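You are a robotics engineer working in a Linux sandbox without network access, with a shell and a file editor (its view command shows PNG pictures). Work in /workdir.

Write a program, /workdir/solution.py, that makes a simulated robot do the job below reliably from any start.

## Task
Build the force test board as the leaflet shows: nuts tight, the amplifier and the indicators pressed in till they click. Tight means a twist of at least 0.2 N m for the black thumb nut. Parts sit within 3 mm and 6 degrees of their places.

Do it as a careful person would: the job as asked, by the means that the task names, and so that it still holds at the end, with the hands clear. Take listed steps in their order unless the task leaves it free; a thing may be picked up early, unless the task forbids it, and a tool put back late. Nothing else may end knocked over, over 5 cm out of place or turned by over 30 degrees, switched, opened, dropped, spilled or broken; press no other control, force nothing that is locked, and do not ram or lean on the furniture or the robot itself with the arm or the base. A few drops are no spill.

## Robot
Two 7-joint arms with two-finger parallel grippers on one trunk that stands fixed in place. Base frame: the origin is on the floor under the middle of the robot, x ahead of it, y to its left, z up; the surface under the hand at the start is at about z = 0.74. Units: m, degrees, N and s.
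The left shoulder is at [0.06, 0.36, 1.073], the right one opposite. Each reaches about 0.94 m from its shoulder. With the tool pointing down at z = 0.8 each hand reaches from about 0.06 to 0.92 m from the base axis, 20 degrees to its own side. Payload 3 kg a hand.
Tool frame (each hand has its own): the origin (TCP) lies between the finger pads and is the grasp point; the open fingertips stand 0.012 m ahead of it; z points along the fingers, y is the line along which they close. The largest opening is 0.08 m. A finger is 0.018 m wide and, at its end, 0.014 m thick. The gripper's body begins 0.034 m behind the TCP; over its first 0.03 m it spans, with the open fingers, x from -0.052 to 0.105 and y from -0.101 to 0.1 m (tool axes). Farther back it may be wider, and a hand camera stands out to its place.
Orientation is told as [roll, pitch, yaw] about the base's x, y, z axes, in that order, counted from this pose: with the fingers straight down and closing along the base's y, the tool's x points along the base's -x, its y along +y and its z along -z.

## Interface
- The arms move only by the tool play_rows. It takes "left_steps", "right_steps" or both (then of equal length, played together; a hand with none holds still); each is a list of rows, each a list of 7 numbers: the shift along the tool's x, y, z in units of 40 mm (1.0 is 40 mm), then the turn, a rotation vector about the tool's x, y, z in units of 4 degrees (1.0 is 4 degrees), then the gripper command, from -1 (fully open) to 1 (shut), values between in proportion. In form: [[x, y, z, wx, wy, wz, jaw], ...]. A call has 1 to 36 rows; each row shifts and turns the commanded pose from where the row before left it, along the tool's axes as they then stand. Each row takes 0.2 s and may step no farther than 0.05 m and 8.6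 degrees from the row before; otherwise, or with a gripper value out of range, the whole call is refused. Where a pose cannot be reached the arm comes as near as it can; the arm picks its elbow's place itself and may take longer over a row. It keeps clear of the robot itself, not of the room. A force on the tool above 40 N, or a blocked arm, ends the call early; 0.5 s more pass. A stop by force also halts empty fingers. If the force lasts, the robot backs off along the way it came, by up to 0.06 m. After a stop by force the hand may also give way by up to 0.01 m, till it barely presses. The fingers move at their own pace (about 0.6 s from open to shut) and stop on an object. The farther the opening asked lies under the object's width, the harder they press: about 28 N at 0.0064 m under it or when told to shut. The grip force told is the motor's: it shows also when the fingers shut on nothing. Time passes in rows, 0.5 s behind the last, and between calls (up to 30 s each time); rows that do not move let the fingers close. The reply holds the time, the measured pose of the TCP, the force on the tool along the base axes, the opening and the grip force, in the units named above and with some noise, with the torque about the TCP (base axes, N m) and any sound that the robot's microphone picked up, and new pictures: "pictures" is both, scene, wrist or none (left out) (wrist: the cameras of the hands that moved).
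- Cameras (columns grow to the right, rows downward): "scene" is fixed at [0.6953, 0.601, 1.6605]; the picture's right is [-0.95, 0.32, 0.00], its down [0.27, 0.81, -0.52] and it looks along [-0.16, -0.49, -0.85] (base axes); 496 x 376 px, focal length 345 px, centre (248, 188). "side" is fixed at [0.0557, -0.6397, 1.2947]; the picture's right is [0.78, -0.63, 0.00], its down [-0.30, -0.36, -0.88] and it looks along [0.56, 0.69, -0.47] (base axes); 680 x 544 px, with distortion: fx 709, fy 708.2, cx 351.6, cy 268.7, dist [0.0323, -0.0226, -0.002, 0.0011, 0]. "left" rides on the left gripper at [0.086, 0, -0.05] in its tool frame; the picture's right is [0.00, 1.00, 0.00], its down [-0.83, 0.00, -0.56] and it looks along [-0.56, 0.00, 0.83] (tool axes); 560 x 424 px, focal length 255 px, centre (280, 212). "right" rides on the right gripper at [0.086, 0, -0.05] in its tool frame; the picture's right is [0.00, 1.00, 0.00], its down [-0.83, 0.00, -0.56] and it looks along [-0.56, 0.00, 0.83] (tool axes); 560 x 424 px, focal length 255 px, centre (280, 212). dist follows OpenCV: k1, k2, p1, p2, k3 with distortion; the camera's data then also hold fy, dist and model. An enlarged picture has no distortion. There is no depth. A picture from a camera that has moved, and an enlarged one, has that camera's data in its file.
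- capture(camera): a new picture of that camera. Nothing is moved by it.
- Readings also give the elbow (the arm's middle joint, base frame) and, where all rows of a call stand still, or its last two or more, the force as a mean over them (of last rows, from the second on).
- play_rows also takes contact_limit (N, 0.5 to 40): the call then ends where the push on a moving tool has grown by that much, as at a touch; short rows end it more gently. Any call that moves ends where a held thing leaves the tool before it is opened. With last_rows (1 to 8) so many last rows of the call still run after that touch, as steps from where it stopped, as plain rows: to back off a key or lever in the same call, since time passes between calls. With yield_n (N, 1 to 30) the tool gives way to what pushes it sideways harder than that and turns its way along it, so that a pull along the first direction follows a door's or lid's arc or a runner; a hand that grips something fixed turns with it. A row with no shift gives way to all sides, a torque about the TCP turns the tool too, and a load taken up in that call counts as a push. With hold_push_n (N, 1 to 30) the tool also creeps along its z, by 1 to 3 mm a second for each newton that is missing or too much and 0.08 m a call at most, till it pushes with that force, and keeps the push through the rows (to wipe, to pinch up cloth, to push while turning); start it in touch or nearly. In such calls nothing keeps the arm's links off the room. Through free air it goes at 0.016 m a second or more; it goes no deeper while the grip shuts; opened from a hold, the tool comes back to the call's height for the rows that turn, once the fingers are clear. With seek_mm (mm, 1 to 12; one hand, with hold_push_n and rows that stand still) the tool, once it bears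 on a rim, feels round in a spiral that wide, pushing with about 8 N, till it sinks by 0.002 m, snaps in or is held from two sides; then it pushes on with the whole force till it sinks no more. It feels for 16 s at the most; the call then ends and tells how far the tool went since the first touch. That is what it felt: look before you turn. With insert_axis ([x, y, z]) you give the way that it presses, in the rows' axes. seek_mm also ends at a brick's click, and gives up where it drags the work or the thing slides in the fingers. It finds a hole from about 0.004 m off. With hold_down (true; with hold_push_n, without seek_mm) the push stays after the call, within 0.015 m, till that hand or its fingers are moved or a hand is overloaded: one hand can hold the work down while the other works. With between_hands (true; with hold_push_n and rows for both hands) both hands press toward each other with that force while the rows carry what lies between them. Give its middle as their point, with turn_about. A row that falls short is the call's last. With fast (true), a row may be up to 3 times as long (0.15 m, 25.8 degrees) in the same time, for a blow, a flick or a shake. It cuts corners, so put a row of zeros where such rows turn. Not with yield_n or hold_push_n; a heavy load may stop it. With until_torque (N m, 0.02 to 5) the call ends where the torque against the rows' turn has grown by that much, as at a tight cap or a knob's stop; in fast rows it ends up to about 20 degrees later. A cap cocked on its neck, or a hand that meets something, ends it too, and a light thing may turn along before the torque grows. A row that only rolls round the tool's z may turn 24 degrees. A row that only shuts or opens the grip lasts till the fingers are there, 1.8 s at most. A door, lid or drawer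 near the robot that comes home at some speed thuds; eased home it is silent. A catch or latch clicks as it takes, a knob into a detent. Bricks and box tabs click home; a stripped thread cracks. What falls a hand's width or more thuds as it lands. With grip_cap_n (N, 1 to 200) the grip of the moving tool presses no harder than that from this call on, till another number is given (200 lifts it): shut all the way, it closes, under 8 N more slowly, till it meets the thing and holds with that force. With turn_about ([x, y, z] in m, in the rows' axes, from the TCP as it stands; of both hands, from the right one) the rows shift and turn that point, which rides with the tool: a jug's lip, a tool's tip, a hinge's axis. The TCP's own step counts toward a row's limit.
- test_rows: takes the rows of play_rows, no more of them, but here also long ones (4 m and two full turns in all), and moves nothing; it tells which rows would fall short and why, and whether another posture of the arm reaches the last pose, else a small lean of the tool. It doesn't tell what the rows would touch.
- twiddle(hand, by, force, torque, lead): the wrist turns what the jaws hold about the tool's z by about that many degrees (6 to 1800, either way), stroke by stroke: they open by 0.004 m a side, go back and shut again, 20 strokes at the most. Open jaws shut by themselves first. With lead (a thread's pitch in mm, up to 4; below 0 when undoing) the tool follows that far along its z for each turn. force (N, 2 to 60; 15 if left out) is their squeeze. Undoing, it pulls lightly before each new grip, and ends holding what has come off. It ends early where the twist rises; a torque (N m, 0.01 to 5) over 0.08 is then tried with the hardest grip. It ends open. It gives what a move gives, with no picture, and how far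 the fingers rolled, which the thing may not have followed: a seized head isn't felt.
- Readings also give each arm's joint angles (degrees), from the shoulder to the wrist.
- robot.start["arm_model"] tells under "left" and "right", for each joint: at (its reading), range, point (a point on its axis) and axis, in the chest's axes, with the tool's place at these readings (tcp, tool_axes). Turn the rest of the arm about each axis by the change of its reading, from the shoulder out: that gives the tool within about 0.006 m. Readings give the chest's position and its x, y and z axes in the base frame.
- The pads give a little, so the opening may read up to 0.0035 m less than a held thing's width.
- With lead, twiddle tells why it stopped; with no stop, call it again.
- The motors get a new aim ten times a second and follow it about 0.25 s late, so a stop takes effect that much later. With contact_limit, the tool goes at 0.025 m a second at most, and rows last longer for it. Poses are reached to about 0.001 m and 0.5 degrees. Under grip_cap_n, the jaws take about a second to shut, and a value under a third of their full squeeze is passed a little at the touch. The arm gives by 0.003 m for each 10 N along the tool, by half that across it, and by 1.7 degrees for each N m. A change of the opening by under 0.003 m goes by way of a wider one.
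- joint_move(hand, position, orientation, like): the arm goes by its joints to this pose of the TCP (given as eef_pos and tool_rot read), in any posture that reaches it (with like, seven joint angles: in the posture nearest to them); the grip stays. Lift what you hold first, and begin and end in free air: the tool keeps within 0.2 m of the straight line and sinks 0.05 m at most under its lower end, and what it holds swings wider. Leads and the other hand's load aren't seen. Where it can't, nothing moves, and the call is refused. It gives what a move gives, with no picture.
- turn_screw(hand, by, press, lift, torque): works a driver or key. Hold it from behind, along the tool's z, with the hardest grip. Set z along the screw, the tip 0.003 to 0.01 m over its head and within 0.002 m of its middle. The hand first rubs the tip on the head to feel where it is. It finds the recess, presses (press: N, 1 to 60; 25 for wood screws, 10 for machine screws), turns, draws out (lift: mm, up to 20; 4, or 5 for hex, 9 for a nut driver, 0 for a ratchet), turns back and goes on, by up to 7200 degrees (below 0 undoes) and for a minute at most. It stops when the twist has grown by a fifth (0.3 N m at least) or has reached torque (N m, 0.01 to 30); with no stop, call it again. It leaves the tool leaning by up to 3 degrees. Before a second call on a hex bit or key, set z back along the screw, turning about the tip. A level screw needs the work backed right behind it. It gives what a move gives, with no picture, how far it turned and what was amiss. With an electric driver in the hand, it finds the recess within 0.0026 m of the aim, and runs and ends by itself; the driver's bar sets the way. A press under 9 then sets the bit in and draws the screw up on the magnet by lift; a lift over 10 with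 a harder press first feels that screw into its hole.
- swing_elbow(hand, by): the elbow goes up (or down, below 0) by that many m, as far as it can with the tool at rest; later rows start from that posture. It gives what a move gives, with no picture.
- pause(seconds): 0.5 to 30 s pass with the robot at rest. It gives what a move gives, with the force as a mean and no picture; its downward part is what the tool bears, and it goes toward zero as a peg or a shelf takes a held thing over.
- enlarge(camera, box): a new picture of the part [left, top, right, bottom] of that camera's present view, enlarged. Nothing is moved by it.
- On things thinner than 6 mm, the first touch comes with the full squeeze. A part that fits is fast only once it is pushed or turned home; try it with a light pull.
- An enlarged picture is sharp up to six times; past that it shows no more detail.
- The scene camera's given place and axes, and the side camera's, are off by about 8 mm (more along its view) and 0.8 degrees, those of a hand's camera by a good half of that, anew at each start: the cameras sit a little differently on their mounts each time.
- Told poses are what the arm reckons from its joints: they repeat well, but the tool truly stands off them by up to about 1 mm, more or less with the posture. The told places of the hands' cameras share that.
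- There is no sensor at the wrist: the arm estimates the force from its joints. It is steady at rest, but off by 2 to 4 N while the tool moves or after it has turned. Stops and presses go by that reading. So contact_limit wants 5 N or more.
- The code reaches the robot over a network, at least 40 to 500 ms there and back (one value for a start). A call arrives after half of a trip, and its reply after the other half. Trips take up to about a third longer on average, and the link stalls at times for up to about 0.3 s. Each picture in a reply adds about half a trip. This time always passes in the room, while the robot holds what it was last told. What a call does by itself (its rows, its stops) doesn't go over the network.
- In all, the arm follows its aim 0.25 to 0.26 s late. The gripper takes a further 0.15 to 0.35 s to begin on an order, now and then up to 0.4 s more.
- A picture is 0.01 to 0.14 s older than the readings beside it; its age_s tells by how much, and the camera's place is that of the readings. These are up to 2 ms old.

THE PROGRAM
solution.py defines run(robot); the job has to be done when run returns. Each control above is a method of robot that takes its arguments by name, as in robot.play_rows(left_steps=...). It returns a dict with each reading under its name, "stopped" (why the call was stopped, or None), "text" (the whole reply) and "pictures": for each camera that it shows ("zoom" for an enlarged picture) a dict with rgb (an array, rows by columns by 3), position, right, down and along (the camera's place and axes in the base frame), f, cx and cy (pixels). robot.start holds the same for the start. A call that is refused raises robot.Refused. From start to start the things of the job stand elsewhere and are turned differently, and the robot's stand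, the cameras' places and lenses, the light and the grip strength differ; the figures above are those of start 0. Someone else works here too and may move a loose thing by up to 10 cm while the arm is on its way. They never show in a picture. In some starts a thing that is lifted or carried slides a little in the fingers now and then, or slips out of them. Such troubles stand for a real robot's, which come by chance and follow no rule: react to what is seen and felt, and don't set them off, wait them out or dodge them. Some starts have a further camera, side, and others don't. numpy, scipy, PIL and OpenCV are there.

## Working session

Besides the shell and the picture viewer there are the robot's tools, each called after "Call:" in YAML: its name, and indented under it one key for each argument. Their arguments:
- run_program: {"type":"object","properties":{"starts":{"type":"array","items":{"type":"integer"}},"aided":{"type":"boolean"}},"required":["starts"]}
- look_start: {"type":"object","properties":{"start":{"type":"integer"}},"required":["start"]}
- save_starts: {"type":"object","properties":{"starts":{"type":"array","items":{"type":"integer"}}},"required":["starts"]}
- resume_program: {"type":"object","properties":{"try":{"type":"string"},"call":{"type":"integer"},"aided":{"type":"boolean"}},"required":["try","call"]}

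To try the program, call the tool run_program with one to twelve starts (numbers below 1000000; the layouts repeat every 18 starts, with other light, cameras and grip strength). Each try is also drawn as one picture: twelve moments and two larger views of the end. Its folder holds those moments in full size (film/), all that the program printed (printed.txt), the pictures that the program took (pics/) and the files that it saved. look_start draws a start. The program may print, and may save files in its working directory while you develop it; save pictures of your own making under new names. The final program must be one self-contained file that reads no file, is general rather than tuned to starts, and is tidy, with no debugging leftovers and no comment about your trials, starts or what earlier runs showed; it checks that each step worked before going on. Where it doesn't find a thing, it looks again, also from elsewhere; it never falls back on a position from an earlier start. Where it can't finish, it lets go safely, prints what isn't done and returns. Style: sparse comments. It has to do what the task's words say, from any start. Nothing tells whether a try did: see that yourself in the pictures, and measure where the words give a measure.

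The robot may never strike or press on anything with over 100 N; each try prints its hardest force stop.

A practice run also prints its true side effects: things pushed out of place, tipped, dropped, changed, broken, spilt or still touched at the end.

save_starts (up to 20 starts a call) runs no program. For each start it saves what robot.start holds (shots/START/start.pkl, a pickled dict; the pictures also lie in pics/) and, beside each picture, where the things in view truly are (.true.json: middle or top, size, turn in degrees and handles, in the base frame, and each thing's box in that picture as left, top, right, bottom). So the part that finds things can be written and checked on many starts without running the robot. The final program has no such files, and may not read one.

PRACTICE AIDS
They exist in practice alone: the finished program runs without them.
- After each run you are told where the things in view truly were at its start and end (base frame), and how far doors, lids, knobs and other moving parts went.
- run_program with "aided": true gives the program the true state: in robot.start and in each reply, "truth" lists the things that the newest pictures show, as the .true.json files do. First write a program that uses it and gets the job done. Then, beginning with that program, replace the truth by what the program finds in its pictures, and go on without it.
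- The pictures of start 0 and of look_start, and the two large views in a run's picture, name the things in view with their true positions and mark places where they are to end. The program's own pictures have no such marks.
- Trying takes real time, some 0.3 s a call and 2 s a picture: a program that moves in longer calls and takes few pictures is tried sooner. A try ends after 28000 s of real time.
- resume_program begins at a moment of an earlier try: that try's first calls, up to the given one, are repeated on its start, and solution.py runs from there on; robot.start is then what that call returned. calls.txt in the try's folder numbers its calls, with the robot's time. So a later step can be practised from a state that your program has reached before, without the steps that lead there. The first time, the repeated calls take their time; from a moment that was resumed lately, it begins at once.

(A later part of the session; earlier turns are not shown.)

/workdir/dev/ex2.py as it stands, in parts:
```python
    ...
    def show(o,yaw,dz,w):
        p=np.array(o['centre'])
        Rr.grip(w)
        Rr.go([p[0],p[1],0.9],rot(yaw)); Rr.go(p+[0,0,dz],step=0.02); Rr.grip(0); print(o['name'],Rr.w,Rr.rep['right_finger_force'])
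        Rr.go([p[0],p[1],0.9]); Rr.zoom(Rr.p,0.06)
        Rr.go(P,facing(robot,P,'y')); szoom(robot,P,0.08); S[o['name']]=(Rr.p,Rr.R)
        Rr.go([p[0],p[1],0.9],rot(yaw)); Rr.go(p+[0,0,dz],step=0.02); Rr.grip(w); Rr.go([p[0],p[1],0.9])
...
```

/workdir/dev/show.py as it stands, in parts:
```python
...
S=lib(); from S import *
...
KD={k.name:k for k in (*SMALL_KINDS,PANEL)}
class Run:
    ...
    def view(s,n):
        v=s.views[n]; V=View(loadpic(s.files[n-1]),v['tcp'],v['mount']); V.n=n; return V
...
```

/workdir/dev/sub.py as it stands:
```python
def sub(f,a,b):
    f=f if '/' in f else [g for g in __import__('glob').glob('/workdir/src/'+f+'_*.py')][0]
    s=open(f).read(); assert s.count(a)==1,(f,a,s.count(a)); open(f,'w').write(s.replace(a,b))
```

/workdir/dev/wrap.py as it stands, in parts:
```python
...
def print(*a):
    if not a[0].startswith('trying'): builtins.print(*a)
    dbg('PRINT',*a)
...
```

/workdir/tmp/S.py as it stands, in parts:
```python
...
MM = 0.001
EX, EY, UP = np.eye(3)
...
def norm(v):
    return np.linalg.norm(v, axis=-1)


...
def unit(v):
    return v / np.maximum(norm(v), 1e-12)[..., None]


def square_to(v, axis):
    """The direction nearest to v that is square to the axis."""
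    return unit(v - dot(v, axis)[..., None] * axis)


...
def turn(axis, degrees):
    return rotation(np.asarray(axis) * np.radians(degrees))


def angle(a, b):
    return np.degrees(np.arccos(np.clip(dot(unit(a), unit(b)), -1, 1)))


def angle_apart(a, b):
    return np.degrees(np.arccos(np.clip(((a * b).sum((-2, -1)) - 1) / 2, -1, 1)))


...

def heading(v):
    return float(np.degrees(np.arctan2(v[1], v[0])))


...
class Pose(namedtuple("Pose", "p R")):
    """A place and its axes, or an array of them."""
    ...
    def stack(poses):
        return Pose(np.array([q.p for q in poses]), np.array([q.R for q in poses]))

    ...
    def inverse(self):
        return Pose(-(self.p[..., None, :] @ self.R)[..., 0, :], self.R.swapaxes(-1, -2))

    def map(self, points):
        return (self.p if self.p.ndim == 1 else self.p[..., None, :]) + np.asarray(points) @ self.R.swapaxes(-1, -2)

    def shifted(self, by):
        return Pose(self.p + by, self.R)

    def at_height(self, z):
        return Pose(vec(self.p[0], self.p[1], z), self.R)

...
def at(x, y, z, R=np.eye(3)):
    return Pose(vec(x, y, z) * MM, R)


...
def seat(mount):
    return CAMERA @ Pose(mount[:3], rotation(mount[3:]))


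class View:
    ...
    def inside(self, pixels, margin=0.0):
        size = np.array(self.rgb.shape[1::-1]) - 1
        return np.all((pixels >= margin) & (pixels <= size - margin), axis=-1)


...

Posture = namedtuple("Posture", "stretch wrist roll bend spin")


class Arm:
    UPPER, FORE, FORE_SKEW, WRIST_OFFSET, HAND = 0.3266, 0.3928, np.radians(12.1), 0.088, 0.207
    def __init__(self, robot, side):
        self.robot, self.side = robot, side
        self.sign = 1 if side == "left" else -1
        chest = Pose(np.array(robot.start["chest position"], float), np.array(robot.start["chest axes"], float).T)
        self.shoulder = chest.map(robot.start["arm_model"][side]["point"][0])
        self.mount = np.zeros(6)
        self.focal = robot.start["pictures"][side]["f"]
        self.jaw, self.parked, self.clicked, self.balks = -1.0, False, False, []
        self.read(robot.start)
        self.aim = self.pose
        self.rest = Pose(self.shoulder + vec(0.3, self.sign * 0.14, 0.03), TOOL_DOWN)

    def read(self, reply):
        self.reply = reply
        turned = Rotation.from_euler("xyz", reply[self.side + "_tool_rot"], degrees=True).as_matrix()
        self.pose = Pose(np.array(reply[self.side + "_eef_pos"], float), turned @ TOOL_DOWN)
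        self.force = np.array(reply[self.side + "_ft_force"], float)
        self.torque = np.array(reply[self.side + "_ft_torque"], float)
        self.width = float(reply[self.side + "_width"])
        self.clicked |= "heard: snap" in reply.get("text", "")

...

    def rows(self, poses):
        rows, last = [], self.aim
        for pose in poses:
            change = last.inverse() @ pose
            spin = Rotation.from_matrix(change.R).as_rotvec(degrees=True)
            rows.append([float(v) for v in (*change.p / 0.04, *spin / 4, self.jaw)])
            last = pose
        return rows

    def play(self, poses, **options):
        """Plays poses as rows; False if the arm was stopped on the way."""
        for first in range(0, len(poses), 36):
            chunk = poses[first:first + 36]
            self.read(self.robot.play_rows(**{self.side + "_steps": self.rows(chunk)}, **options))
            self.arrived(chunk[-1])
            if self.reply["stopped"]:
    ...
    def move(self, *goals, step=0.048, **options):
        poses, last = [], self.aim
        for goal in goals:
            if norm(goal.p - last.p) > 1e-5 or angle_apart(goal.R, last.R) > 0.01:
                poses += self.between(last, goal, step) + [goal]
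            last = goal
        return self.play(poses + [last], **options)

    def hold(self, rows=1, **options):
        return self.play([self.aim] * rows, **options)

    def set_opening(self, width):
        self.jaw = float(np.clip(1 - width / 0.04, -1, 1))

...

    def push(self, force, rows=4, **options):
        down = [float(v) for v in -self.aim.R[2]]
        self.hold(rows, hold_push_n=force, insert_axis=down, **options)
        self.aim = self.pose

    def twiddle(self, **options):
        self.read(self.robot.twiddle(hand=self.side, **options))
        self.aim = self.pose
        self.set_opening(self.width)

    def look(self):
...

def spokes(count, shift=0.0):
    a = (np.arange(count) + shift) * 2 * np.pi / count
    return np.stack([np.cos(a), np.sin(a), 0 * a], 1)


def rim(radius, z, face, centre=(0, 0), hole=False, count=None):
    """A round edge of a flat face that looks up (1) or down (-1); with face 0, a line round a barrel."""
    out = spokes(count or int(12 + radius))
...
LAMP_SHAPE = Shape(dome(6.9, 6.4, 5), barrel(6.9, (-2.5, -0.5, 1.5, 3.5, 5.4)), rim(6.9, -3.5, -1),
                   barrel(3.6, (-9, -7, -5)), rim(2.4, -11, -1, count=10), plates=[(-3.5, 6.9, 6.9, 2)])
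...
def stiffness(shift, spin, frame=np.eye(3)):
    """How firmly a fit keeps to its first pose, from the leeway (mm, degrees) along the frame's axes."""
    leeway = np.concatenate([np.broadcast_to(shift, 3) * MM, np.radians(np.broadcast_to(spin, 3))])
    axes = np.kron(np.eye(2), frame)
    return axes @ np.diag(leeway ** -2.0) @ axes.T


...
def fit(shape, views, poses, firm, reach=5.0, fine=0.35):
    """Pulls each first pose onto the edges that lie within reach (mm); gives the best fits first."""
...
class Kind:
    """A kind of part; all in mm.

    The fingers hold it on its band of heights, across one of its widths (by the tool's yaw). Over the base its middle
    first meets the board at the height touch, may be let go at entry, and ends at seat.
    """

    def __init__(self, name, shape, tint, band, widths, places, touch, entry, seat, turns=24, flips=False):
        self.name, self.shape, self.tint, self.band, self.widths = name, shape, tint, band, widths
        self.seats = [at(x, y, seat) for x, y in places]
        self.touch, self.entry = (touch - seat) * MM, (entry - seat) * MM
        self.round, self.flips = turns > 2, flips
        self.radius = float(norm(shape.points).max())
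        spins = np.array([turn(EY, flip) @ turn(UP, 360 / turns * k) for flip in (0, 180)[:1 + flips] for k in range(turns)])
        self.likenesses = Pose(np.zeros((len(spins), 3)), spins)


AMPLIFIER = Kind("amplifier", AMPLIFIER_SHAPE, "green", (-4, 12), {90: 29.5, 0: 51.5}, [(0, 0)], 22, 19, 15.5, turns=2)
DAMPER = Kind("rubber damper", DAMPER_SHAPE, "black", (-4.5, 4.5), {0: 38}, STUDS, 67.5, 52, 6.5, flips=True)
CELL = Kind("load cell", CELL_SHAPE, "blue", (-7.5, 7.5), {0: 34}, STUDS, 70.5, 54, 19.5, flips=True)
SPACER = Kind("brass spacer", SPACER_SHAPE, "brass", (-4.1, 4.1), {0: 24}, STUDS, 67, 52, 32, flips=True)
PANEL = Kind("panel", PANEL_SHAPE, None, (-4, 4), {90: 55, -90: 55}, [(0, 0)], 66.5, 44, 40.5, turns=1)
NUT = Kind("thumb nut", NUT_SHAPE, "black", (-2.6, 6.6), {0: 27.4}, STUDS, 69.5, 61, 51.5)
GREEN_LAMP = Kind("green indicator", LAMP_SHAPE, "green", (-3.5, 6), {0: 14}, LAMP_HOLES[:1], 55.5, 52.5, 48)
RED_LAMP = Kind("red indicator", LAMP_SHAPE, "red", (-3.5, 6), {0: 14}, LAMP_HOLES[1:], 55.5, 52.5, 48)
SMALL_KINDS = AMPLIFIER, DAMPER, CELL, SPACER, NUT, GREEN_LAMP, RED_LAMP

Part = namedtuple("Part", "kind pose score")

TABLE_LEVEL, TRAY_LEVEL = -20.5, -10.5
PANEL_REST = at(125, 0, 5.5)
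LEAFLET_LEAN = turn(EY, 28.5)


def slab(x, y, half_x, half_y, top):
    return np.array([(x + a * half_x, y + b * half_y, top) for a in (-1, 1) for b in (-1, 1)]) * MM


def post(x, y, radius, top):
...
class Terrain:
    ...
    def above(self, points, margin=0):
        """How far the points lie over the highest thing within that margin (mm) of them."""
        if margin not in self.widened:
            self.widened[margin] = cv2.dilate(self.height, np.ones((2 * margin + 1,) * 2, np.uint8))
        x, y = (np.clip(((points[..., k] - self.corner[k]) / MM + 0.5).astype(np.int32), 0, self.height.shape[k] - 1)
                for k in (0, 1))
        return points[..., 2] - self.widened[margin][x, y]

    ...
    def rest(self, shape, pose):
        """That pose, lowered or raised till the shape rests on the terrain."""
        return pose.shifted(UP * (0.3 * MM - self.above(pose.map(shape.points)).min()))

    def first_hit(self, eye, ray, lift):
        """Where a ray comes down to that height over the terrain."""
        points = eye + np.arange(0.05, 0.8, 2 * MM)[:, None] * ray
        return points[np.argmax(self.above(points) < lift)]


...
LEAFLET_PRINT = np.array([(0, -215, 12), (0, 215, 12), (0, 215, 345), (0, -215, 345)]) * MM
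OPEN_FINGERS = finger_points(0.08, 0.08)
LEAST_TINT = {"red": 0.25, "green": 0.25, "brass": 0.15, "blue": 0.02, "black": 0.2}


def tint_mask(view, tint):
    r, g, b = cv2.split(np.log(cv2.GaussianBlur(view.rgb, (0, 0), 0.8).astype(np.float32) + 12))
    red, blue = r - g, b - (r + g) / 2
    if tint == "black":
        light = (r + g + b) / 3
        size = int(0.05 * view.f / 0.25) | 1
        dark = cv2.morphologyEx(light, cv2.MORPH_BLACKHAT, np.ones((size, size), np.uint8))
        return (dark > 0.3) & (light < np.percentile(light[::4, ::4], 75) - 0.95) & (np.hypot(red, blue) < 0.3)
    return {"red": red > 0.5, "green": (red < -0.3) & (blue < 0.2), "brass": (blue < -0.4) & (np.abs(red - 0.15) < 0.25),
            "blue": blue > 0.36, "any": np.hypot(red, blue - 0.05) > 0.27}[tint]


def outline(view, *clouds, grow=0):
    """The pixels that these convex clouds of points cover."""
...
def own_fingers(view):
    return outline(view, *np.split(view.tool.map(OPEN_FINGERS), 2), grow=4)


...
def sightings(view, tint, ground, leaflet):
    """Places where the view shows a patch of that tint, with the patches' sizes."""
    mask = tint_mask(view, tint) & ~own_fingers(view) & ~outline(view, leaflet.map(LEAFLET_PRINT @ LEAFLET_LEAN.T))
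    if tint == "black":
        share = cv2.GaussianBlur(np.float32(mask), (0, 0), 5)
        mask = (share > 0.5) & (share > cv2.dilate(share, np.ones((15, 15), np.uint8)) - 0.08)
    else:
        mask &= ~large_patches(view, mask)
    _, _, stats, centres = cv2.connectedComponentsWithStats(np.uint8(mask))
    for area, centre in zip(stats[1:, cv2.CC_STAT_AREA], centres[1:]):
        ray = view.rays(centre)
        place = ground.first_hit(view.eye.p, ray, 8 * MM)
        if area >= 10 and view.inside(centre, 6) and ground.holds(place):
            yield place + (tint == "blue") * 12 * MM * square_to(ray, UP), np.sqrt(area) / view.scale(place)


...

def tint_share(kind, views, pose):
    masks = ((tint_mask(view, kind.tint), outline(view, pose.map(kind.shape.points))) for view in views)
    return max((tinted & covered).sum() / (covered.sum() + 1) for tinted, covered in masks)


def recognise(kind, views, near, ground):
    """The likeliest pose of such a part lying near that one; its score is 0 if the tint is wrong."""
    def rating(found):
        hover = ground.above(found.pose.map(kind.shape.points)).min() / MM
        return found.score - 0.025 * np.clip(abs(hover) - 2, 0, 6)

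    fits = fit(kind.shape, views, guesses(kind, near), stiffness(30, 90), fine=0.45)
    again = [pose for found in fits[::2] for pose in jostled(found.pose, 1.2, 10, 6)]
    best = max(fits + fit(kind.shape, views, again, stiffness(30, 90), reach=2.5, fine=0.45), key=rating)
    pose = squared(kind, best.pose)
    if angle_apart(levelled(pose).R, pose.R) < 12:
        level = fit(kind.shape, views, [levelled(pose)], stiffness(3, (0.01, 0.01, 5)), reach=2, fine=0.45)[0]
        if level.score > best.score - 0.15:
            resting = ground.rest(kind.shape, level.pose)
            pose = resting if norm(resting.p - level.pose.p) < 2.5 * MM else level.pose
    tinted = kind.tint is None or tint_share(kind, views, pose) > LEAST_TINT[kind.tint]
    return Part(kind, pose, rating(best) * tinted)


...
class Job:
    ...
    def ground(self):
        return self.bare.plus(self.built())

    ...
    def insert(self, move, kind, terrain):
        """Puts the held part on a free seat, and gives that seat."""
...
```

```bash
cd /workdir; grep -B3 "stopped on its way" runs/013_start*/log.txt | cut -c1-330; echo; grep -n -A16 "INSPECT panel" runs/013_start55/log.txt | head -24 | cut -c1-220
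```

```text
runs/013_start55/log.txt- 259.2  plan left w34 pitch-30 at [0.0 -0.0 7.5] tilt11 yaw1 to ([0.2 -94.5 54.9] t0 h120 y-0) strain 0.1 crowd 0.1
runs/013_start55/log.txt- 273.2  pick pic[55] s0.79 d[-0.3 -0.1 0.0] 0.1deg w33.1 
runs/013_start55/log.txt- 276.3    > l [719.4 154.7 834.0] F [2.2, 0.4, 1.1] Tz0.170 w0.0 stopped in row 12 (left hand): the held thing left the tool; the commanded pose is now the measured one
runs/013_start55/log.txt: 276.3  go FAILED left the hand was stopped on its way ([643.3 13.8 858.5] t150 h-135 y45) at ([719.4 154.7 834.0] t166 h-121 y102) strain 0 [0.87, 30.72, 66.03, -127.58] [-13.3, 50.4, 34.5, 88.6, -15.5, 52.5, -57.8]
runs/013_start55/log.txt: 276.3  lined the hand was stopped on its way
runs/013_start55/log.txt: 276.3 PRINT trying again: the hand was stopped on its way
--
runs/013_start62/log.txt- 216.9  plan left w34 pitch0 at [-0.0 -0.0 7.5] tilt0 yaw52 to ([0.6 -94.3 55.0] t0 h58 y0) strain 0.2 crowd 0.1
runs/013_start62/log.txt- 230.6  pick pic[43] s0.87 d[0.1 -0.3 0.1] 0.1deg w33.0 
runs/013_start62/log.txt- 233.6    > l [590.8 200.8 858.5] F [1.2, 0.4, -1.7] Tz0.030 w0.0 stopped in row 9 (left hand): the held thing left the tool; the commanded pose is now the measured one
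runs/013_start62/log.txt: 233.6  go FAILED left the hand was stopped on its way ([590.8 201.5 859.2] t180 h-122 y-135) at ([590.8 200.8 858.5] t180 h45 y-135) strain 0.005647 [0.65, 0.03, 33.42, 61.65] [53.5, 25.1, -36.0, 125.6, 24.8, 36.2, 44.6]
runs/013_start62/log.txt: 233.6  lined the hand was stopped on its way
runs/013_start62/log.txt: 233.6 PRINT trying again: the hand was stopped on its way

100: 411.5 INSPECT panel ([124.6 0.0 5.0] t0 h0 y0) s1.00 -> panel ([126.0 -0.0 5.8] t0 h166 y0) s0.85 [76, 77] 
101- 415.7  board pic[78, 79] s0.68 d[-0.4 -1.1 -0.7] 0.1deg [0.4 -0.5 0.4] -0.02
102- 415.7  plan left w55 pitch0 at [-0.0 -0.0 6.0] tilt0 yaw-90 to ([0.8 0.6 45.0] t0 h165 y0) strain 0.3 crowd 1.1
103- 425.8  pick pic[80] s0.82 d[-0.5 1.4 -0.2] 0.2deg w54.9 
104- 427.8  hand pic[81] s0.82 d[0.0 -0.7 -0.7] 0.1deg | other s0.83 moved [-0.7 0.0 0.7] 0.1deg
105- 427.8  lined [640.7 105.8 808.3] tilt0 yaw-90 lift 0.5 i 0
106- 434.2    > l [640.9 105.4 815.3] F [0.1, 0.3, 1.0] Tz0.020 w54.9 stopped in row 14 (left hand): TOUCH
107- 434.2  let go [640.9 105.4 815.3] w54.9 click False
108- 438.4  gauge panel 0 pic[82] s0.85 d[0.2 -0.6 7.2] 0.2deg h 7.2
109- 438.4  press
110- 443.8    > l [640.6 104.8 825.1] F [-0.7, 0.0, 0.5] Tz-0.050 w0.0 stopped in row 15 (left hand): TOUCH
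111- 446.5  gauge panel 0 pic[83] s0.64 d[0.8 -0.4 6.9] 0.7deg h 6.9
112- 446.5  press
113- 451.1    > l [640.4 105.6 824.9] F [0.0, -0.1, 1.4] Tz0.090 w0.0 stopped in row 16 (left hand): TOUCH
114- 453.9  gauge panel 0 pic[84] s0.64 d[0.7 -0.5 7.2] 0.8deg h 7.2
115- 453.9  press
116- 458.5    > l [641.3 104.8 825.0] F [-1.3, -1.3, 2.0] Tz0.130 w0.0 stopped in row 15 (left hand): TOUCH
--
123: 491.9 INSPECT panel ([4.4 0.7 44.5] t0 h0 y-0) s1.00 -> panel ([1.5 -1.1 48.1] t0 h-25 y0) s0.70 [89, 90] 
124- 494.1  gauge panel 0 pic[91] s0.83 d[0.8 -0.4 6.7] 1.1deg h 6.7
125- 494.1  press
126- 499.5    > l [640.8 104.6 825.1] F [-0.2, -0.1, 0.4] Tz-0.090 w0.0 stopped in row 15 (left hand): TOUCH
127- 502.2  gauge panel 0 pic[92] s0.77 d[0.7 -0.4 7.1] 1.1deg h 7.1
128- 502.2  press
```

```bash
cd /workdir; for s in 57 60 62; do grep -A200 "DONE thumb nut" runs/013_start$s/log.txt | awk '/DONE thumb/{n++} n>=2' | head -0; done; awk '/DONE thumb/{n++} n>=2' runs/013_start62/log.txt | grep -v "board pic\|stock" | cut -c1-200 | head -75
```

```text
 967.8 DONE thumb nut 1 
 974.0 INSPECT red indicator ([98.2 -443.4 -13.3] t90 h118 y-60) s0.88 -> red indicator ([98.4 -442.9 -13.3] t90 h117 y102) s0.90 [95, 96] 
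 974.0  plan right w14 pitch-49 at [-3.1 -0.0 12.8] tilt41 yaw117 to ([-160.0 -120.0 -13.3] t90 h120 y120) strain 0.1 crowd 2.5
1000.0  pick pic[97] s0.81 d[0.0 0.1 0.0] 0.4deg w12.8 
1003.8  hand pic[98] s0.71 d[-0.0 0.3 0.4] 0.3deg | other s0.71 moved [0.1 -0.1 -0.5] 0.3deg
1003.8  lined [427.4 -9.3 758.2] tilt41 yaw120 lift 0.0 i 0
1008.2  let go [426.9 -9.3 758.1] w12.8 click False
1015.2 INSPECT red indicator ([-160.0 -120.0 -13.3] t90 h120 y-123) s0.90 -> red indicator ([-159.8 -120.4 -13.3] t90 h120 y120) s0.89 [99, 100] 
1015.2  plan right w14 pitch-41 at [-1.2 -0.0 12.9] tilt49 yaw120 to ([-11.8 52.4 52.4] t0 h148 y-0) strain 0.0 crowd 2.0
1027.5  pick pic[101] s0.81 d[-0.5 0.4 -0.0] 0.4deg w12.8 
1031.8  hand pic[102] s0.81 d[0.1 -0.2 0.2] 2.2deg | other s0.82 moved [0.1 -0.0 -0.3] 2.2deg
1031.8  lined [606.5 123.9 817.2] tilt39 yaw120 lift 5.5 i 1
1037.4  let go [606.2 123.8 822.3] w12.8 click False
1042.5  gauge red indicator 1 pic[103] s0.82 d[0.2 0.4 0.9] 0.1deg h 0.9
1042.5  press
1046.7    > r [602.4 131.3 832.4] F [-1.4, 0.9, -0.3] Tz-0.100 w0.0 heard: snap | stopped in row 8 (right hand): TOUCH
1049.6  gauge red indicator 1 pic[104] s0.78 d[0.1 0.1 -0.1] 0.0deg h -0.1
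1049.6 DONE red indicator 1 
1056.0 INSPECT green indicator ([42.3 -438.4 -9.2] t0 h-174 y17) s0.91 -> amplifier ([41.8 -443.9 -8.5] t85 h-79 y13) s-0.00 green indicator ([43.1 -438.2 -9.2] t0 h117 y-108) s0.82 [105, 106] 
1056.0  plan right w14 pitch37 at [-4.8 -0.0 10.0] tilt37 yaw117 to ([-12.1 -1.0 52.5] t0 h160 y-0) strain 0.1 crowd 1.2
1067.8  pick pic[107] s0.88 d[-0.2 -0.1 -0.0] 0.0deg w13.0 
1072.0  hand pic[108] s0.73 d[-0.5 0.0 0.1] 1.7deg | other s0.84 moved [0.6 -0.0 -3.3] 35.9deg
1074.7  hand pic[109] s0.70 d[0.1 -0.1 -0.2] 0.6deg | other s0.73 moved [-0.1 0.0 0.2] 0.6deg
1074.7  lined [573.4 106.1 814.6] tilt72 yaw165 lift 5.5 i 0
1080.0    > r [573.8 106.1 823.1] F [-1.4, -0.6, 0.8] Tz0.080 w13.0 stopped in row 5 (right hand): TOUCH
1097.4    > r [575.3 106.9 817.7] F [-1.4, -3.4, 5.4] Tz0.130 w13.2 the right tool went since the first touch: [0.0014, 0.0005, -0.0051]
1097.4  let go [575.3 106.9 817.7] w13.2 click False
1104.0  gauge green indicator 0 pic[110] s0.34 d[0.2 0.5 2.9] 0.1deg h None
1107.2  gauge green indicator 0 pic[111] s0.17 d[-0.3 -0.1 5.2] 0.1deg h None
1107.2 NOT FAST green indicator 0 the green indicator isn't home
1107.2 PRINT trying again: the green indicator isn't home
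1134.2 INSPECT green indicator ([-10.3 2.1 51.7] t90 h166 y-16) s0.67 -> amplifier ([-13.5 2.9 47.8] t25 h-174 y180) s0.00 green indicator ([-10.7 2.6 51.7] t90 h165 y161) s0.86 [115, 116] 
1134.2  plan left w14 pitch90 at [-5.2 -0.0 10.5] tilt0 yaw-15 to ([-61.9 -200.0 -3.3] t90 h-150 y-150) strain 0.0 crowd 1.2
1152.9  pick pic[117] s0.67 d[-0.4 -0.6 0.0] 0.1deg w12.8 
1155.7  hand pic[118] s0.69 d[-0.0 0.4 0.1] 0.1deg | other s0.69 moved [-0.1 0.3 -0.1] 0.1deg
1155.7  lined [524.0 -97.3 767.4] tilt0 yaw30 lift 0.0 i 0
1160.1    > l [524.3 -97.3 767.7] F [-1.4, 0.8, 1.3] Tz0.090 w12.8 stopped in row 3 (left hand): TOUCH
1160.1  let go [524.3 -97.3 767.7] w12.8 click False
1173.4 INSPECT green indicator ([-61.9 -200.0 -3.3] t90 h-150 y-33) s0.90 -> amplifier ([-64.7 -198.8 -1.0] t90 h-152 y118) s0.00 green indicator ([-61.9 -201.5 -3.3] t90 h-151 y15) s0.90 [119, 120] 
1173.4  plan left w14 pitch-41 at [-1.2 -0.0 12.9] tilt49 yaw-151 to ([-12.2 -1.2 52.4] t0 h155 y-0) strain 0.0 crowd 0.9
1191.6  pick pic[121] s0.81 d[0.9 1.3 -0.0] 0.1deg w12.8 
1195.9  hand pic[122] s0.74 d[-0.3 -0.2 -0.1] 2.8deg | other s0.79 moved [-0.2 -0.1 0.3] 2.8deg
1195.9  lined [584.7 113.8 817.3] tilt38 yaw-135 lift 4.5 i 0
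1201.3    > l [585.2 113.5 825.1] F [-0.5, 0.6, 0.8] Tz0.090 w12.8 stopped in row 5 (left hand): TOUCH
1205.9    > l [583.2 111.9 819.6] F [0.0, -1.7, 2.4] Tz-0.090 w12.8 the left tool went since the first touch: [-0.0017, -0.0016, -0.0051] | stopped in row 2 (left hand): it sank and bears again, or is
1205.9  let go [583.2 111.9 819.6] w12.8 click False
1211.4  gauge green indicator 0 pic[123] s0.67 d[-0.0 0.0 0.9] 0.1deg h 0.9
1211.4  press
1215.6    > l [578.3 106.2 832.5] F [-0.2, -1.8, 1.9] Tz-0.060 w0.0 heard: snap | stopped in row 9 (left hand): TOUCH
1218.4  gauge green indicator 0 pic[124] s0.65 d[-0.1 -0.1 -0.1] 0.0deg h -0.1
1218.4 DONE green indicator 0 
1230.9 INSPECT red indicator ([-52.7 -385.5 0.8] t0 h167 y5) s0.84 -> red indicator ([-52.4 -385.1 0.8] t0 h-172 y-22) s0.93 [125, 126] 
1230.9  plan right w14 pitch20 at [-4.4 -0.0 8.7] tilt20 yaw53 to ([-12.4 54.9 52.5] t0 h-164 y-0) strain 0.0 crowd 0.0
1242.5  pick pic[127] s0.91 d[-0.2 -0.1 0.0] 0.0deg w12.8 
1246.1  hand pic[128] s0.76 d[-0.0 0.8 0.3] 0.8deg | other s0.77 moved [-0.7 0.0 -0.5] 0.8deg
1246.1  lined [578.1 48.2 817.6] tilt19 yaw90 lift 3.5 i 2
1251.7  let go [577.5 47.9 820.9] w12.8 click False
1256.8  gauge red indicator 3 pic[129] s0.82 d[0.0 -0.1 1.5] 0.1deg h 1.5
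1256.8  press
1261.0    > r [577.6 50.5 832.4] F [-0.6, -1.2, 0.6] Tz0.150 w0.0 heard: snap | stopped in row 9 (right hand): TOUCH
1264.0  gauge red indicator 3 pic[130] s0.79 d[0.2 -0.1 0.3] 0.1deg h 0.3
1264.0 DONE red indicator 3 
1273.6 INSPECT red indicator ([-61.0 -10.4 0.8] t0 h-40 y-87) s0.77 -> red indicator ([-61.2 -9.9 0.8] t0 h73 y-66) s0.93 [131, 132] 
1273.6  plan left w14 pitch0 at [-0.0 -0.0 7.2] tilt0 yaw174 to ([-11.9 52.4 52.5] t0 h-164 y-0) strain 0.4 crowd 0.7
1281.2  pick pic[133] s0.26 d[1.0 -0.1 -0.0] 0.0deg w23.0 the red indicator has moved
1281.2 PRINT trying again: the red indicator has moved
1316.2 INSPECT red indicator ([46.5 -193.4 0.8] t0 h-177 y48) s0.74 -> red indicator ([46.8 -193.1 0.8] t0 h88 y-141) s0.94 [137, 138] 
1316.2  plan right w14 pitch0 at [-0.0 -0.0 7.2] tilt0 yaw-21 to ([-11.9 52.4 52.5] t0 h-164 y-0) strain 0.0 crowd 0.0
1327.7  pick pic[139] s0.84 d[-0.6 0.2 0.0] 0.0deg w13.2 
1330.7  hand pic[140] s0.80 d[0.7 -0.0 0.7] 0.5deg | other s0.80 moved [-0.7 -0.0 -0.7] 0.5deg
1334.6  hand pic[141] s0.79 d[-0.0 -0.2 0.3] 0.7deg | other s0.79 moved [0.2 0.0 -0.3] 0.7deg
1334.6  lined [602.2 76.8 814.6] tilt1 yaw90 lift 4.5 i 1
1340.1  let go [602.3 76.9 818.8] w13.2 click False
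1344.6  gauge red indicator 2 pic[142] s0.81 d[0.3 0.2 0.5] 0.1deg h 0.5
1344.6  press
```

```bash
cd /workdir; cat > dev/t_black.py <<'EOF'
import sys; sys.path.insert(0,'/workdir/dev')
from show import *
for s in range(55,63):
    R=Run('013_start%d'%s); seen=set()
    for r in R.rec:
        if r['tag'] in('inspect','gauge') and r['kind'] in ('rubber damper','thumb nut'):
            K=KD[r['kind']]; pose=Pose(*r['pose']); key=(r['kind'],r['tag'],tuple(np.int32(pose.p*100)))
            if key in seen: continue
            seen.add(key); vs=[R.view(n) for n in r['views']]
            sc=fit(K.shape,vs,[pose],stiffness(1,1),reach=1,fine=.45)[0].score
            if sc<.42: continue
            out=[]
            for v in vs[:2]:
                L=np.log(np.float32(v.rgb)+12); m=outline(v,pose.map(K.shape.points)); inside=np.median(L[m],0)
                out.append('in %.2f p75 %.2f ch %.2f,%.2f sh %.2f'%(inside.mean(),np.percentile(L.mean(2),75)-inside.mean(),inside[0]-inside[1],inside[2]-inside[:2].mean(),tint_share(K,[v],pose)))
            print(s,r['tag'][0],r['kind'][:3],np.int32(pose.p*1e3),'%.2f'%sc,*out,sep=' | ')
EOF
python3 dev/t_black.py
```

```text
55 | i | rub | [548 147 752] | 0.86 | in 3.87 p75 1.17 ch -0.02,0.09 sh 0.61 | in 4.02 p75 1.10 ch -0.06,0.12 sh 0.98
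55 | g | rub | [640 200 765] | 0.72 | in 4.00 p75 0.88 ch -0.04,0.09 sh 0.30
55 | i | rub | [698 269 754] | 0.87 | in 4.14 p75 0.88 ch -0.05,0.10 sh 0.20 | in 4.32 p75 0.70 ch -0.03,0.09 sh 0.13
55 | g | rub | [640  10 766] | 0.71 | in 4.04 p75 0.91 ch -0.04,0.09 sh 0.46
56 | i | rub | [686 189 755] | 0.85 | in 4.32 p75 0.65 ch -0.03,0.08 sh 0.17 | in 4.10 p75 0.74 ch -0.03,0.08 sh 0.14
56 | i | rub | [685 136 755] | 0.90 | in 4.06 p75 0.74 ch -0.02,0.08 sh 0.10 | in 4.29 p75 0.58 ch -0.03,0.08 sh 0.16
56 | g | rub | [640 -49 766] | 0.71 | in 3.65 p75 1.12 ch -0.03,0.09 sh 0.84
56 | i | rub | [512 270 745] | 0.86 | in 3.65 p75 1.22 ch -0.03,0.06 sh 0.96 | in 3.86 p75 1.08 ch -0.02,0.07 sh 0.96
56 | g | rub | [ 639 -239  766] | 0.68 | in 3.84 p75 1.03 ch 0.00,0.04 sh 0.78
57 | i | rub | [542 352 750] | 0.80 | in 3.87 p75 0.91 ch 0.02,0.03 sh 0.40 | in 3.69 p75 1.20 ch 0.00,0.07 sh 0.98
57 | g | rub | [639 149 767] | 0.74 | in 3.81 p75 0.95 ch 0.00,0.07 sh 0.52
57 | i | rub | [784 389 755] | 0.87 | in 3.78 p75 0.89 ch 0.00,0.05 sh 0.37 | in 3.66 p75 0.80 ch 0.00,0.08 sh 0.19
57 | g | rub | [639 -40 767] | 0.72 | in 3.44 p75 1.11 ch 0.03,0.08 sh 0.84
57 | i | thu | [ 780 -268  757] | 0.74 | in 3.63 p75 1.31 ch -0.06,0.13 sh 0.91 | in 3.66 p75 1.29 ch -0.05,0.15 sh 0.90
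57 | g | thu | [640 -40 819] | 0.66 | in 3.10 p75 1.72 ch -0.05,0.11 sh 0.89
57 | g | thu | [639 -40 816] | 0.75 | in 3.10 p75 1.76 ch -0.05,0.11 sh 0.88
57 | g | thu | [639 -39 813] | 0.73 | in 3.09 p75 1.72 ch -0.05,0.07 sh 0.82
57 | i | thu | [ 809 -331  757] | 0.78 | in 3.12 p75 1.84 ch -0.05,0.15 sh 0.93 | in 3.16 p75 1.97 ch -0.04,0.14 sh 0.95
57 | g | thu | [641 149 818] | 0.69 | in 2.99 p75 1.84 ch -0.05,0.07 sh 0.92
58 | i | rub | [764 303 755] | 0.74 | in 4.26 p75 0.62 ch -0.04,0.10 sh 0.17 | in 4.29 p75 0.68 ch -0.04,0.10 sh 0.19
58 | g | rub | [640 150 767] | 0.70 | in 4.08 p75 0.77 ch -0.04,0.10 sh 0.23
58 | i | rub | [581 217 755] | 0.89 | in 4.26 p75 0.61 ch -0.06,0.11 sh 0.12 | in 4.38 p75 0.60 ch -0.05,0.11 sh 0.15
58 | i | thu | [ 854 -248  747] | 0.80 | in 3.19 p75 1.87 ch -0.09,0.16 sh 0.94 | in 3.63 p75 1.45 ch -0.06,0.13 sh 0.94
58 | i | rub | [570 316 751] | 0.45 | in 4.66 p75 0.15 ch -0.11,0.16 sh 0.00 | in 5.03 p75 -0.12 ch -0.02,0.02 sh 0.08
58 | i | thu | [568 318 746] | 0.45 | in 5.21 p75 -0.39 ch -0.02,0.01 sh 0.00 | in 5.11 p75 -0.20 ch -0.02,0.02 sh 0.06
58 | i | thu | [ 710 -157  757] | 0.74 | in 3.83 p75 1.12 ch -0.05,0.13 sh 0.93 | in 4.39 p75 0.66 ch -0.05,0.17 sh 0.30
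59 | i | rub | [739 418 755] | 0.83 | in 4.19 p75 0.65 ch -0.06,0.10 sh 0.16 | in 4.21 p75 0.72 ch -0.06,0.10 sh 0.25
59 | g | rub | [640 301 766] | 0.69 | in 3.82 p75 0.99 ch -0.05,0.11 sh 0.67
59 | i | rub | [567 287 755] | 0.83 | in 3.88 p75 1.17 ch -0.04,0.10 sh 0.98 | in 4.02 p75 0.72 ch -0.06,0.12 sh 0.16
59 | g | rub | [640 110 766] | 0.69 | in 3.94 p75 0.85 ch -0.06,0.11 sh 0.36
59 | i | thu | [530 103 747] | 0.59 | in 3.98 p75 1.02 ch -0.10,0.17 sh 0.76 | in 3.26 p75 1.74 ch -0.08,0.11 sh 0.93
59 | g | thu | [639 109 818] | 0.76 | in 3.13 p75 1.76 ch -0.09,0.13 sh 0.92
60 | i | rub | [716 208 754] | 0.88 | in 4.29 p75 0.70 ch -0.03,0.08 sh 0.25 | in 4.27 p75 0.62 ch -0.03,0.07 sh 0.15
60 | g | rub | [639 200 766] | 0.75 | in 3.83 p75 0.92 ch -0.04,0.09 sh 0.46
60 | i | rub | [773 253 754] | 0.85 | in 3.99 p75 0.79 ch -0.04,0.07 sh 0.20 | in 4.28 p75 0.53 ch -0.04,0.06 sh 0.20
60 | g | rub | [640  10 766] | 0.74 | in 3.90 p75 1.00 ch -0.04,0.08 sh 0.59
60 | i | thu | [531  -5 746] | 0.65 | in 4.15 p75 0.92 ch -0.08,0.15 sh 0.42 | in 3.37 p75 1.73 ch -0.07,0.10 sh 0.95
60 | g | thu | [639  10 819] | 0.74 | in 3.20 p75 1.79 ch -0.08,0.08 sh 0.91
60 | g | thu | [640   9 815] | 0.75 | in 3.51 p75 1.58 ch -0.06,0.15 sh 0.92
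60 | g | thu | [640  10 812] | 0.77 | in 3.53 p75 1.56 ch -0.06,0.11 sh 0.88
60 | i | thu | [ 780 -331  746] | 0.81 | in 3.46 p75 1.74 ch -0.06,0.09 sh 0.97 | in 3.44 p75 1.72 ch -0.03,0.08 sh 0.95
60 | g | thu | [639 199 818] | 0.79 | in 3.31 p75 1.75 ch -0.04,0.09 sh 0.93
60 | i | thu | [ 745 -242  752] | 0.42 | in 4.51 p75 0.31 ch -0.03,0.07 sh 0.09 | in 4.66 p75 0.22 ch 0.14,0.01 sh 0.01
60 | i | thu | [638 199 811] | 0.70 | in 3.41 p75 1.94 ch -0.03,0.08 sh 0.88 | in 4.04 p75 1.28 ch -0.06,0.13 sh 0.89
60 | g | thu | [639 200 811] | 0.72 | in 3.91 p75 1.15 ch -0.05,0.11 sh 0.66
62 | i | rub | [758 334 754] | 0.90 | in 3.49 p75 1.35 ch 0.00,0.06 sh 1.00 | in 3.93 p75 0.93 ch 0.00,0.04 sh 0.37
62 | g | rub | [590  11 766] | 0.69 | in 3.75 p75 1.05 ch 0.00,0.05 sh 0.69
62 | i | rub | [668 148 754] | 0.72 | in 3.84 p75 0.68 ch 0.00,0.04 sh 0.16 | in 3.93 p75 1.11 ch 0.00,0.04 sh 0.92
62 | g | rub | [590 201 767] | 0.66 | in 3.36 p75 1.13 ch 0.00,0.07 sh 0.84
62 | i | thu | [ 625 -134  756] | 0.75 | in 3.84 p75 1.22 ch 0.04,0.02 sh 0.96 | in 3.98 p75 1.03 ch 0.02,0.05 sh 0.61
62 | g | thu | [589  10 818] | 0.80 | in 3.21 p75 1.75 ch 0.04,0.02 sh 0.93
62 | g | thu | [589   9 815] | 0.83 | in 3.16 p75 1.88 ch 0.04,0.02 sh 0.91
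62 | i | thu | [ 778 -296  746] | 0.82 | in 3.25 p75 1.77 ch 0.04,0.02 sh 0.96 | in 3.12 p75 1.88 ch 0.04,0.02 sh 0.98
62 | g | thu | [590 198 819] | 0.78 | in 3.12 p75 1.81 ch 0.04,0.02 sh 0.93
```

```bash
cd /workdir; cp -r src src_013; cat dev/sub.py; cat > tmp/e1.py <<'EOF'
import sys; sys.path.insert(0,'/workdir/dev')
from sub import sub
# ---- core
sub('a','''        self.jaw, self.parked, self.clicked, self.balks = -1.0, False, False, []
''','''        self.jaw, self.parked, self.clicked, self.balks = -1.0, False, False, []
        self.easy_joints = list(robot.start[side + "_joint angles"])
''')
sub('a','''        self.force = np.array(reply[self.side + "_ft_force"], float)
        self.torque = np.array(reply[self.side + "_ft_torque"], float)
''','')
sub('a','''    def rows(self, poses):
        rows, last = [], self.aim
        for pose in poses:
            change = last.inverse() @ pose
            spin = Rotation.from_matrix(change.R).as_rotvec(degrees=True)
            rows.append([float(v) for v in (*change.p / 0.04, *spin / 4, self.jaw)])
            last = pose
        return rows

    def play(self, poses, **options):
        """Plays poses as rows; False if the arm was stopped on the way."""
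        for first in range(0, len(poses), 36):
            chunk = poses[first:first + 36]
            self.read(self.robot.play_rows(**{self.side + "_steps": self.rows(chunk)}, **options))
''','''    def play(self, poses, shut=0, **options):
        """Plays poses as rows, so many of them first with the fingers shut; False if the arm was stopped on the way."""
        for first in range(0, len(poses), 36):
            chunk, rows = poses[first:first + 36], []
            for k, (last, pose) in enumerate(zip([self.aim] + chunk, chunk), first):
                change = last.inverse() @ pose
                spin = Rotation.from_matrix(change.R).as_rotvec(degrees=True)
                rows.append([float(v) for v in (*change.p / 0.04, *spin / 4, 1 if k < shut else self.jaw)])
            self.read(self.robot.play_rows(**{self.side + "_steps": rows}, **options))
''')
sub('a','''    def push(self, force, rows=4, **options):
        down = [float(v) for v in -self.aim.R[2]]
        self.hold(rows, hold_push_n=force, insert_axis=down, **options)
        self.aim = self.pose

    def twiddle(self, **options):
        self.read(self.robot.twiddle(hand=self.side, **options))
        self.aim = self.pose
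        self.set_opening(self.width)
''','''    def push(self, force, **options):
        down = [float(v) for v in -self.aim.R[2]]
        self.hold(4, hold_push_n=force, insert_axis=down, **options)
        self.aim = self.pose

    def rub(self, force, reach):
        """Rubs to and fro in three directions while the upright tool pushes down."""
        steps = (0.5, 1, 0.5, 0, -0.5, -1, -0.5, 0)
        self.play([self.aim.shifted(t * reach * way) for way in spokes(3) for t in steps], hold_push_n=force)
        self.aim = self.pose

    def stroke(self, sink):
        """Shuts the fingers, rolls clockwise while sinking that far, opens them as before and rolls back."""
        forth = [(self.aim @ roll).shifted(-t * sink * UP) for roll, t in zip(ROLLS, np.linspace(0, 1, len(ROLLS)))]
        back = [Pose(forth[-1].p, pose.R) for pose in forth[::-1]]
        return self.play(forth + back + back[-1:] * 2, shut=len(forth))

    def unwind(self):
        """Takes the arm up and aside, and there into the posture that it had at the start."""
        self.move(self.aim.at_height(self.rest.p[2]), Pose(self.rest.p, self.aim.R))
        if norm(self.pose.p - self.rest.p) < 0.1:
            self.read(self.robot.joint_move(hand=self.side, position=self.rest.p.tolist(), orientation=[0.0] * 3,
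                                            like=self.easy_joints))
            self.aim = self.pose
''')
sub('a','''Posture = namedtuple("Posture", "stretch wrist roll bend spin")
''','''Posture = namedtuple("Posture", "stretch wrist roll bend spin")
STROKE = 190
ROLLS = [at(0, 0, 0, turn(UP, degrees)) for degrees in np.linspace(0, STROKE, 9)]
''')
sub('a','''    def hold(self, rows=1, **options):
        return self.play([self.aim] * rows, **options)
''','''    def hold(self, rows=1, **options):
        self.play([self.aim] * rows, **options)
''')
sub('b','''def spokes(count, shift=0.0):
    a = (np.arange(count) + shift) * 2 * np.pi / count
    return np.stack([np.cos(a), np.sin(a), 0 * a], 1)


''','')
sub('a','''def heading(v):
''','''def spokes(count, shift=0.0):
    a = (np.arange(count) + shift) * 2 * np.pi / count
    return np.stack([np.cos(a), np.sin(a), 0 * a], 1)


def heading(v):
''')
# ---- world
sub('d','''    The fingers hold it on its band of heights, across one of its widths (by the tool's yaw). Over the base its middle
    first meets the board at the height touch, may be let go at entry, and ends at seat.
    """

    def __init__(self, name, shape, tint, band, widths, places, touch, entry, seat, turns=24, flips=False):
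        self.name, self.shape, self.tint, self.band, self.widths = name, shape, tint, band, widths
        self.seats = [at(x, y, seat) for x, y in places]
        self.touch, self.entry = (touch - seat) * MM, (entry - seat) * MM
        self.round, self.flips = turns > 2, flips
        self.radius = float(norm(shape.points).max())
''','''    The fingers hold it on its band of heights, across one of its widths (by the tool's yaw). Over the base its middle
    first meets the board at the height touch, may be let go at entry, and ends at seat, after so much thread.
    """

    def __init__(self, name, shape, tint, band, widths, places, touch, entry, seat, thread=0.0, turns=24, flips=False):
        self.name, self.shape, self.tint, self.band, self.widths = name, shape, tint, band, widths
        self.seats = [at(x, y, seat) for x, y in places]
        self.touch, self.entry, self.thread = (touch - seat) * MM, (entry - seat) * MM, thread * MM
        self.round, self.flips = turns > 2, flips
        self.radius, self.top = float(norm(shape.points).max()), float(shape.points[:, 2].max())
''')
sub('d','''STUDS, 69.5, 61, 51.5)''','''STUDS, 69.5, 61, 51.5, thread=7.5)''')
sub('d','''SMALL_KINDS = AMPLIFIER, DAMPER, CELL, SPACER, NUT, GREEN_LAMP, RED_LAMP

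Part = namedtuple("Part", "kind pose score")
''','''SMALL_KINDS = AMPLIFIER, DAMPER, CELL, SPACER, NUT, GREEN_LAMP, RED_LAMP


def tinted_like(kind):
    return [other for other in (*SMALL_KINDS, PANEL) if other.tint == kind.tint]


class Part(namedtuple("Part", "kind pose score")):
    @property
    def points(self):
        return self.pose.map(self.kind.shape.points)

''')
sub('d','''    def first_hit(self, eye, ray, lift):''','''    def in_sight(self, eye, points):
        """The share of these points that nothing hides from the eye."""
        lines = points[:, None] + np.arange(4 * MM, 0.12, 2 * MM)[:, None] * unit(eye - points)[:, None]
        return float(np.mean(self.above(lines).min(1) > 0))

    def first_hit(self, eye, ray, lift):''')
# ---- see
sub('e','''LEAST_TINT = {"red": 0.25, "green": 0.25, "brass": 0.15, "blue": 0.02, "black": 0.2}''',
 '''LEAST_TINT = {"red": 0.25, "green": 0.25, "brass": 0.15, "blue": 0.02, "black": 0.4}''')
sub('e','''def tint_mask(view, tint):''','''def tint_mask(view, tint, strict=False):''')
sub('e','''        size = int(0.05 * view.f / 0.25) | 1
        dark = cv2.morphologyEx(light, cv2.MORPH_BLACKHAT, np.ones((size, size), np.uint8))
        return (dark > 0.3) & (light < np.percentile(light[::4, ::4], 75) - 0.95) & (np.hypot(red, blue) < 0.3)
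''','''        dark = (light < np.percentile(light[::4, ::4], 75) - (0.9 if strict else 0.35)) & (np.hypot(red, blue) < 0.3)
        if strict:
            dark &= cv2.morphologyEx(light, cv2.MORPH_BLACKHAT, np.ones((51, 51), np.uint8)) > 0.3
        return dark
''')
sub('e','''    mask = tint_mask(view, tint) & ~own_fingers(view) & ~outline(view, leaflet.map(LEAFLET_PRINT @ LEAFLET_LEAN.T))
''','''    mask = tint_mask(view, tint, strict=True) & ~own_fingers(view)
    mask &= ~outline(view, leaflet.map(LEAFLET_PRINT @ LEAFLET_LEAN.T))
''')
sub('e','''def tint_share(kind, views, pose):
    masks = ((tint_mask(view, kind.tint), outline(view, pose.map(kind.shape.points))) for view in views)
    return max((tinted & covered).sum() / (covered.sum() + 1) for tinted, covered in masks)
''','''def has_tint(kind, views, pose):
    masks = ((tint_mask(view, kind.tint), outline(view, pose.map(kind.shape.points))) for view in views)
    return kind is PANEL or any((tinted & covered).sum() > LEAST_TINT[kind.tint] * covered.sum() for tinted, covered in masks)
''')
sub('e','''        hover = ground.above(found.pose.map(kind.shape.points)).min() / MM
        return found.score - 0.025 * np.clip(abs(hover) - 2, 0, 6)
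''','''        points = found.pose.map(kind.shape.points)
        heights = ground.above(points) / MM
        if np.median(heights) < -1 or ground.above(points, 2).min() > 20 * MM:
            return 0.0
        return found.score - 0.025 * np.clip(abs(heights.min()) - 2, 0, 6)
''')
sub('e','''    tinted = kind.tint is None or tint_share(kind, views, pose) > LEAST_TINT[kind.tint]
    return Part(kind, pose, rating(best) * tinted)
''','''    return Part(kind, pose, rating(best) * has_tint(kind, views, pose))


def held_pose(kind, view, expected):
    """The pose of a part in the fingers: as expected, or slid down, or else shifted and tipped; None if it doesn't show."""
    across = view.tool.R[:, 1]
    down = square_to(-UP, across)
    aside = np.cross(across, down)
    frame = np.column_stack([aside, across, down])
    pitches = [0] if kind.shape is LAMP_SHAPE else range(-36, 37, 12)
    slid = [expected.shifted(d * MM * down) for d in range(-4, 17, 2)]
    tipped = [Pose(pose.p + d * MM * aside, turn(across, pitch) @ pose.R)
              for pose in slid[::2] for d in range(-12, 13, 4) for pitch in pitches]
    best = fit(kind.shape, [view], [expected], stiffness((0.7, 0.5, 1.5), (1, 2, 1), frame), reach=2)[0]
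    for poses, leeway in ((slid, (0.7, 0.5, 2)), (tipped, (3, 0.5, 3))):
        if best.score < 0.62:
            other = fit(kind.shape, [view], poses, stiffness(leeway, (1, 2 + len(pitches), 1), frame), reach=2.5)[0]
            best = other if other.score > best.score + 0.1 else best
    return best.pose if best.score > 0.3 else None
''')
EOF
python3 tmp/e1.py
cat > dev/t_hand.py <<'EOF'
import sys; sys.path.insert(0,'/workdir/dev')
from show import *
import S
np.set_printoptions(precision=1,suppress=True)
log=[]; f0=S.fit
def f(*a,**k):
    r=f0(*a,**k); log.append(r[0].score); return r
S.fit=f
n=0
for name in sys.argv[1:]:
    R=Run(name)
    for r in R.rec:
        if r['tag']=='hand':
            K=KD[r['kind']]; v=R.view(r['views'][0]); e=Pose(*r['first']); log.clear(); p=S.held_pose(K,v,e); n+=1
            d=p and (p.p-e.p)@v.tool.R*1e3
            if p is None or len(log)>1 or norm(d)>1.2 or angle_apart(p.R,e.R)>2.5:
                print(R.start,r['views'],K.name[:9],'tilt%.0f'%angle(v.tool.axis,-UP),np.round(log,2).tolist(),d,p and '%.1f'%angle_apart(p.R,e.R))
print(n)
EOF
python3 dev/t_hand.py 013_start{55,56,57,58,59,60,61,62}
```

```text
def sub(f,a,b):
    f=f if '/' in f else [g for g in __import__('glob').glob('/workdir/src/'+f+'_*.py')][0]
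    s=open(f).read(); assert s.count(a)==1,(f,a,s.count(a)); open(f,'w').write(s.replace(a,b))
56 [49] rubber da tilt0 [0.59, 0.6, 0.6] [-0.1 -0.1  0.5] 0.0
57 [81] panel tilt10 [0.79] [-0.7 -0.   1.6] 0.6
57 [86] thumb nut tilt0 [0.59, 0.6, 0.61] [-0.1  0.1  1. ] 0.5
57 [101] thumb nut tilt10 [0.6, 0.6, 0.66] [-0.1  0.   0.8] 0.2
57 [115] green ind tilt0 [0.54, 0.55, 0.63] [-0.2 -0.1  0.1] 0.1
57 [116] green ind tilt23 [0.61, 0.61, 0.63] [0.  0.  0.1] 0.3
57 [217] green ind tilt35 [0.58, 0.76] [ 0.9 -0.  -1.5] 0.1
57 [239] red indic tilt0 [0.61, 0.6, 0.64] [-0.2  0.  -0.2] 0.2
58 [28] amplifier tilt41 [0.78] [ 0.4 -0.2 -1.4] 1.0
59 [82] thumb nut tilt0 [0.61, 0.63, 0.73] [-2.5  0.2  1.6] 1.2
60 [70] thumb nut tilt0 [0.18, 0.74] [-0.2  0.2  4.1] 0.6
61 [29] amplifier tilt42 [0.67] [0.9 0.1 1.3] 0.2
62 [34] rubber da tilt0 [0.61, 0.61, 0.61] [ 0.1  0.  -0.3] 0.5
62 [39] rubber da tilt0 [0.58, 0.58, 0.58] [-0.   0.  -0.8] 0.4
62 [183] red indic tilt30 [0.59, 0.62, 0.61] [-0.2  0.  -0.3] 0.3
96
```

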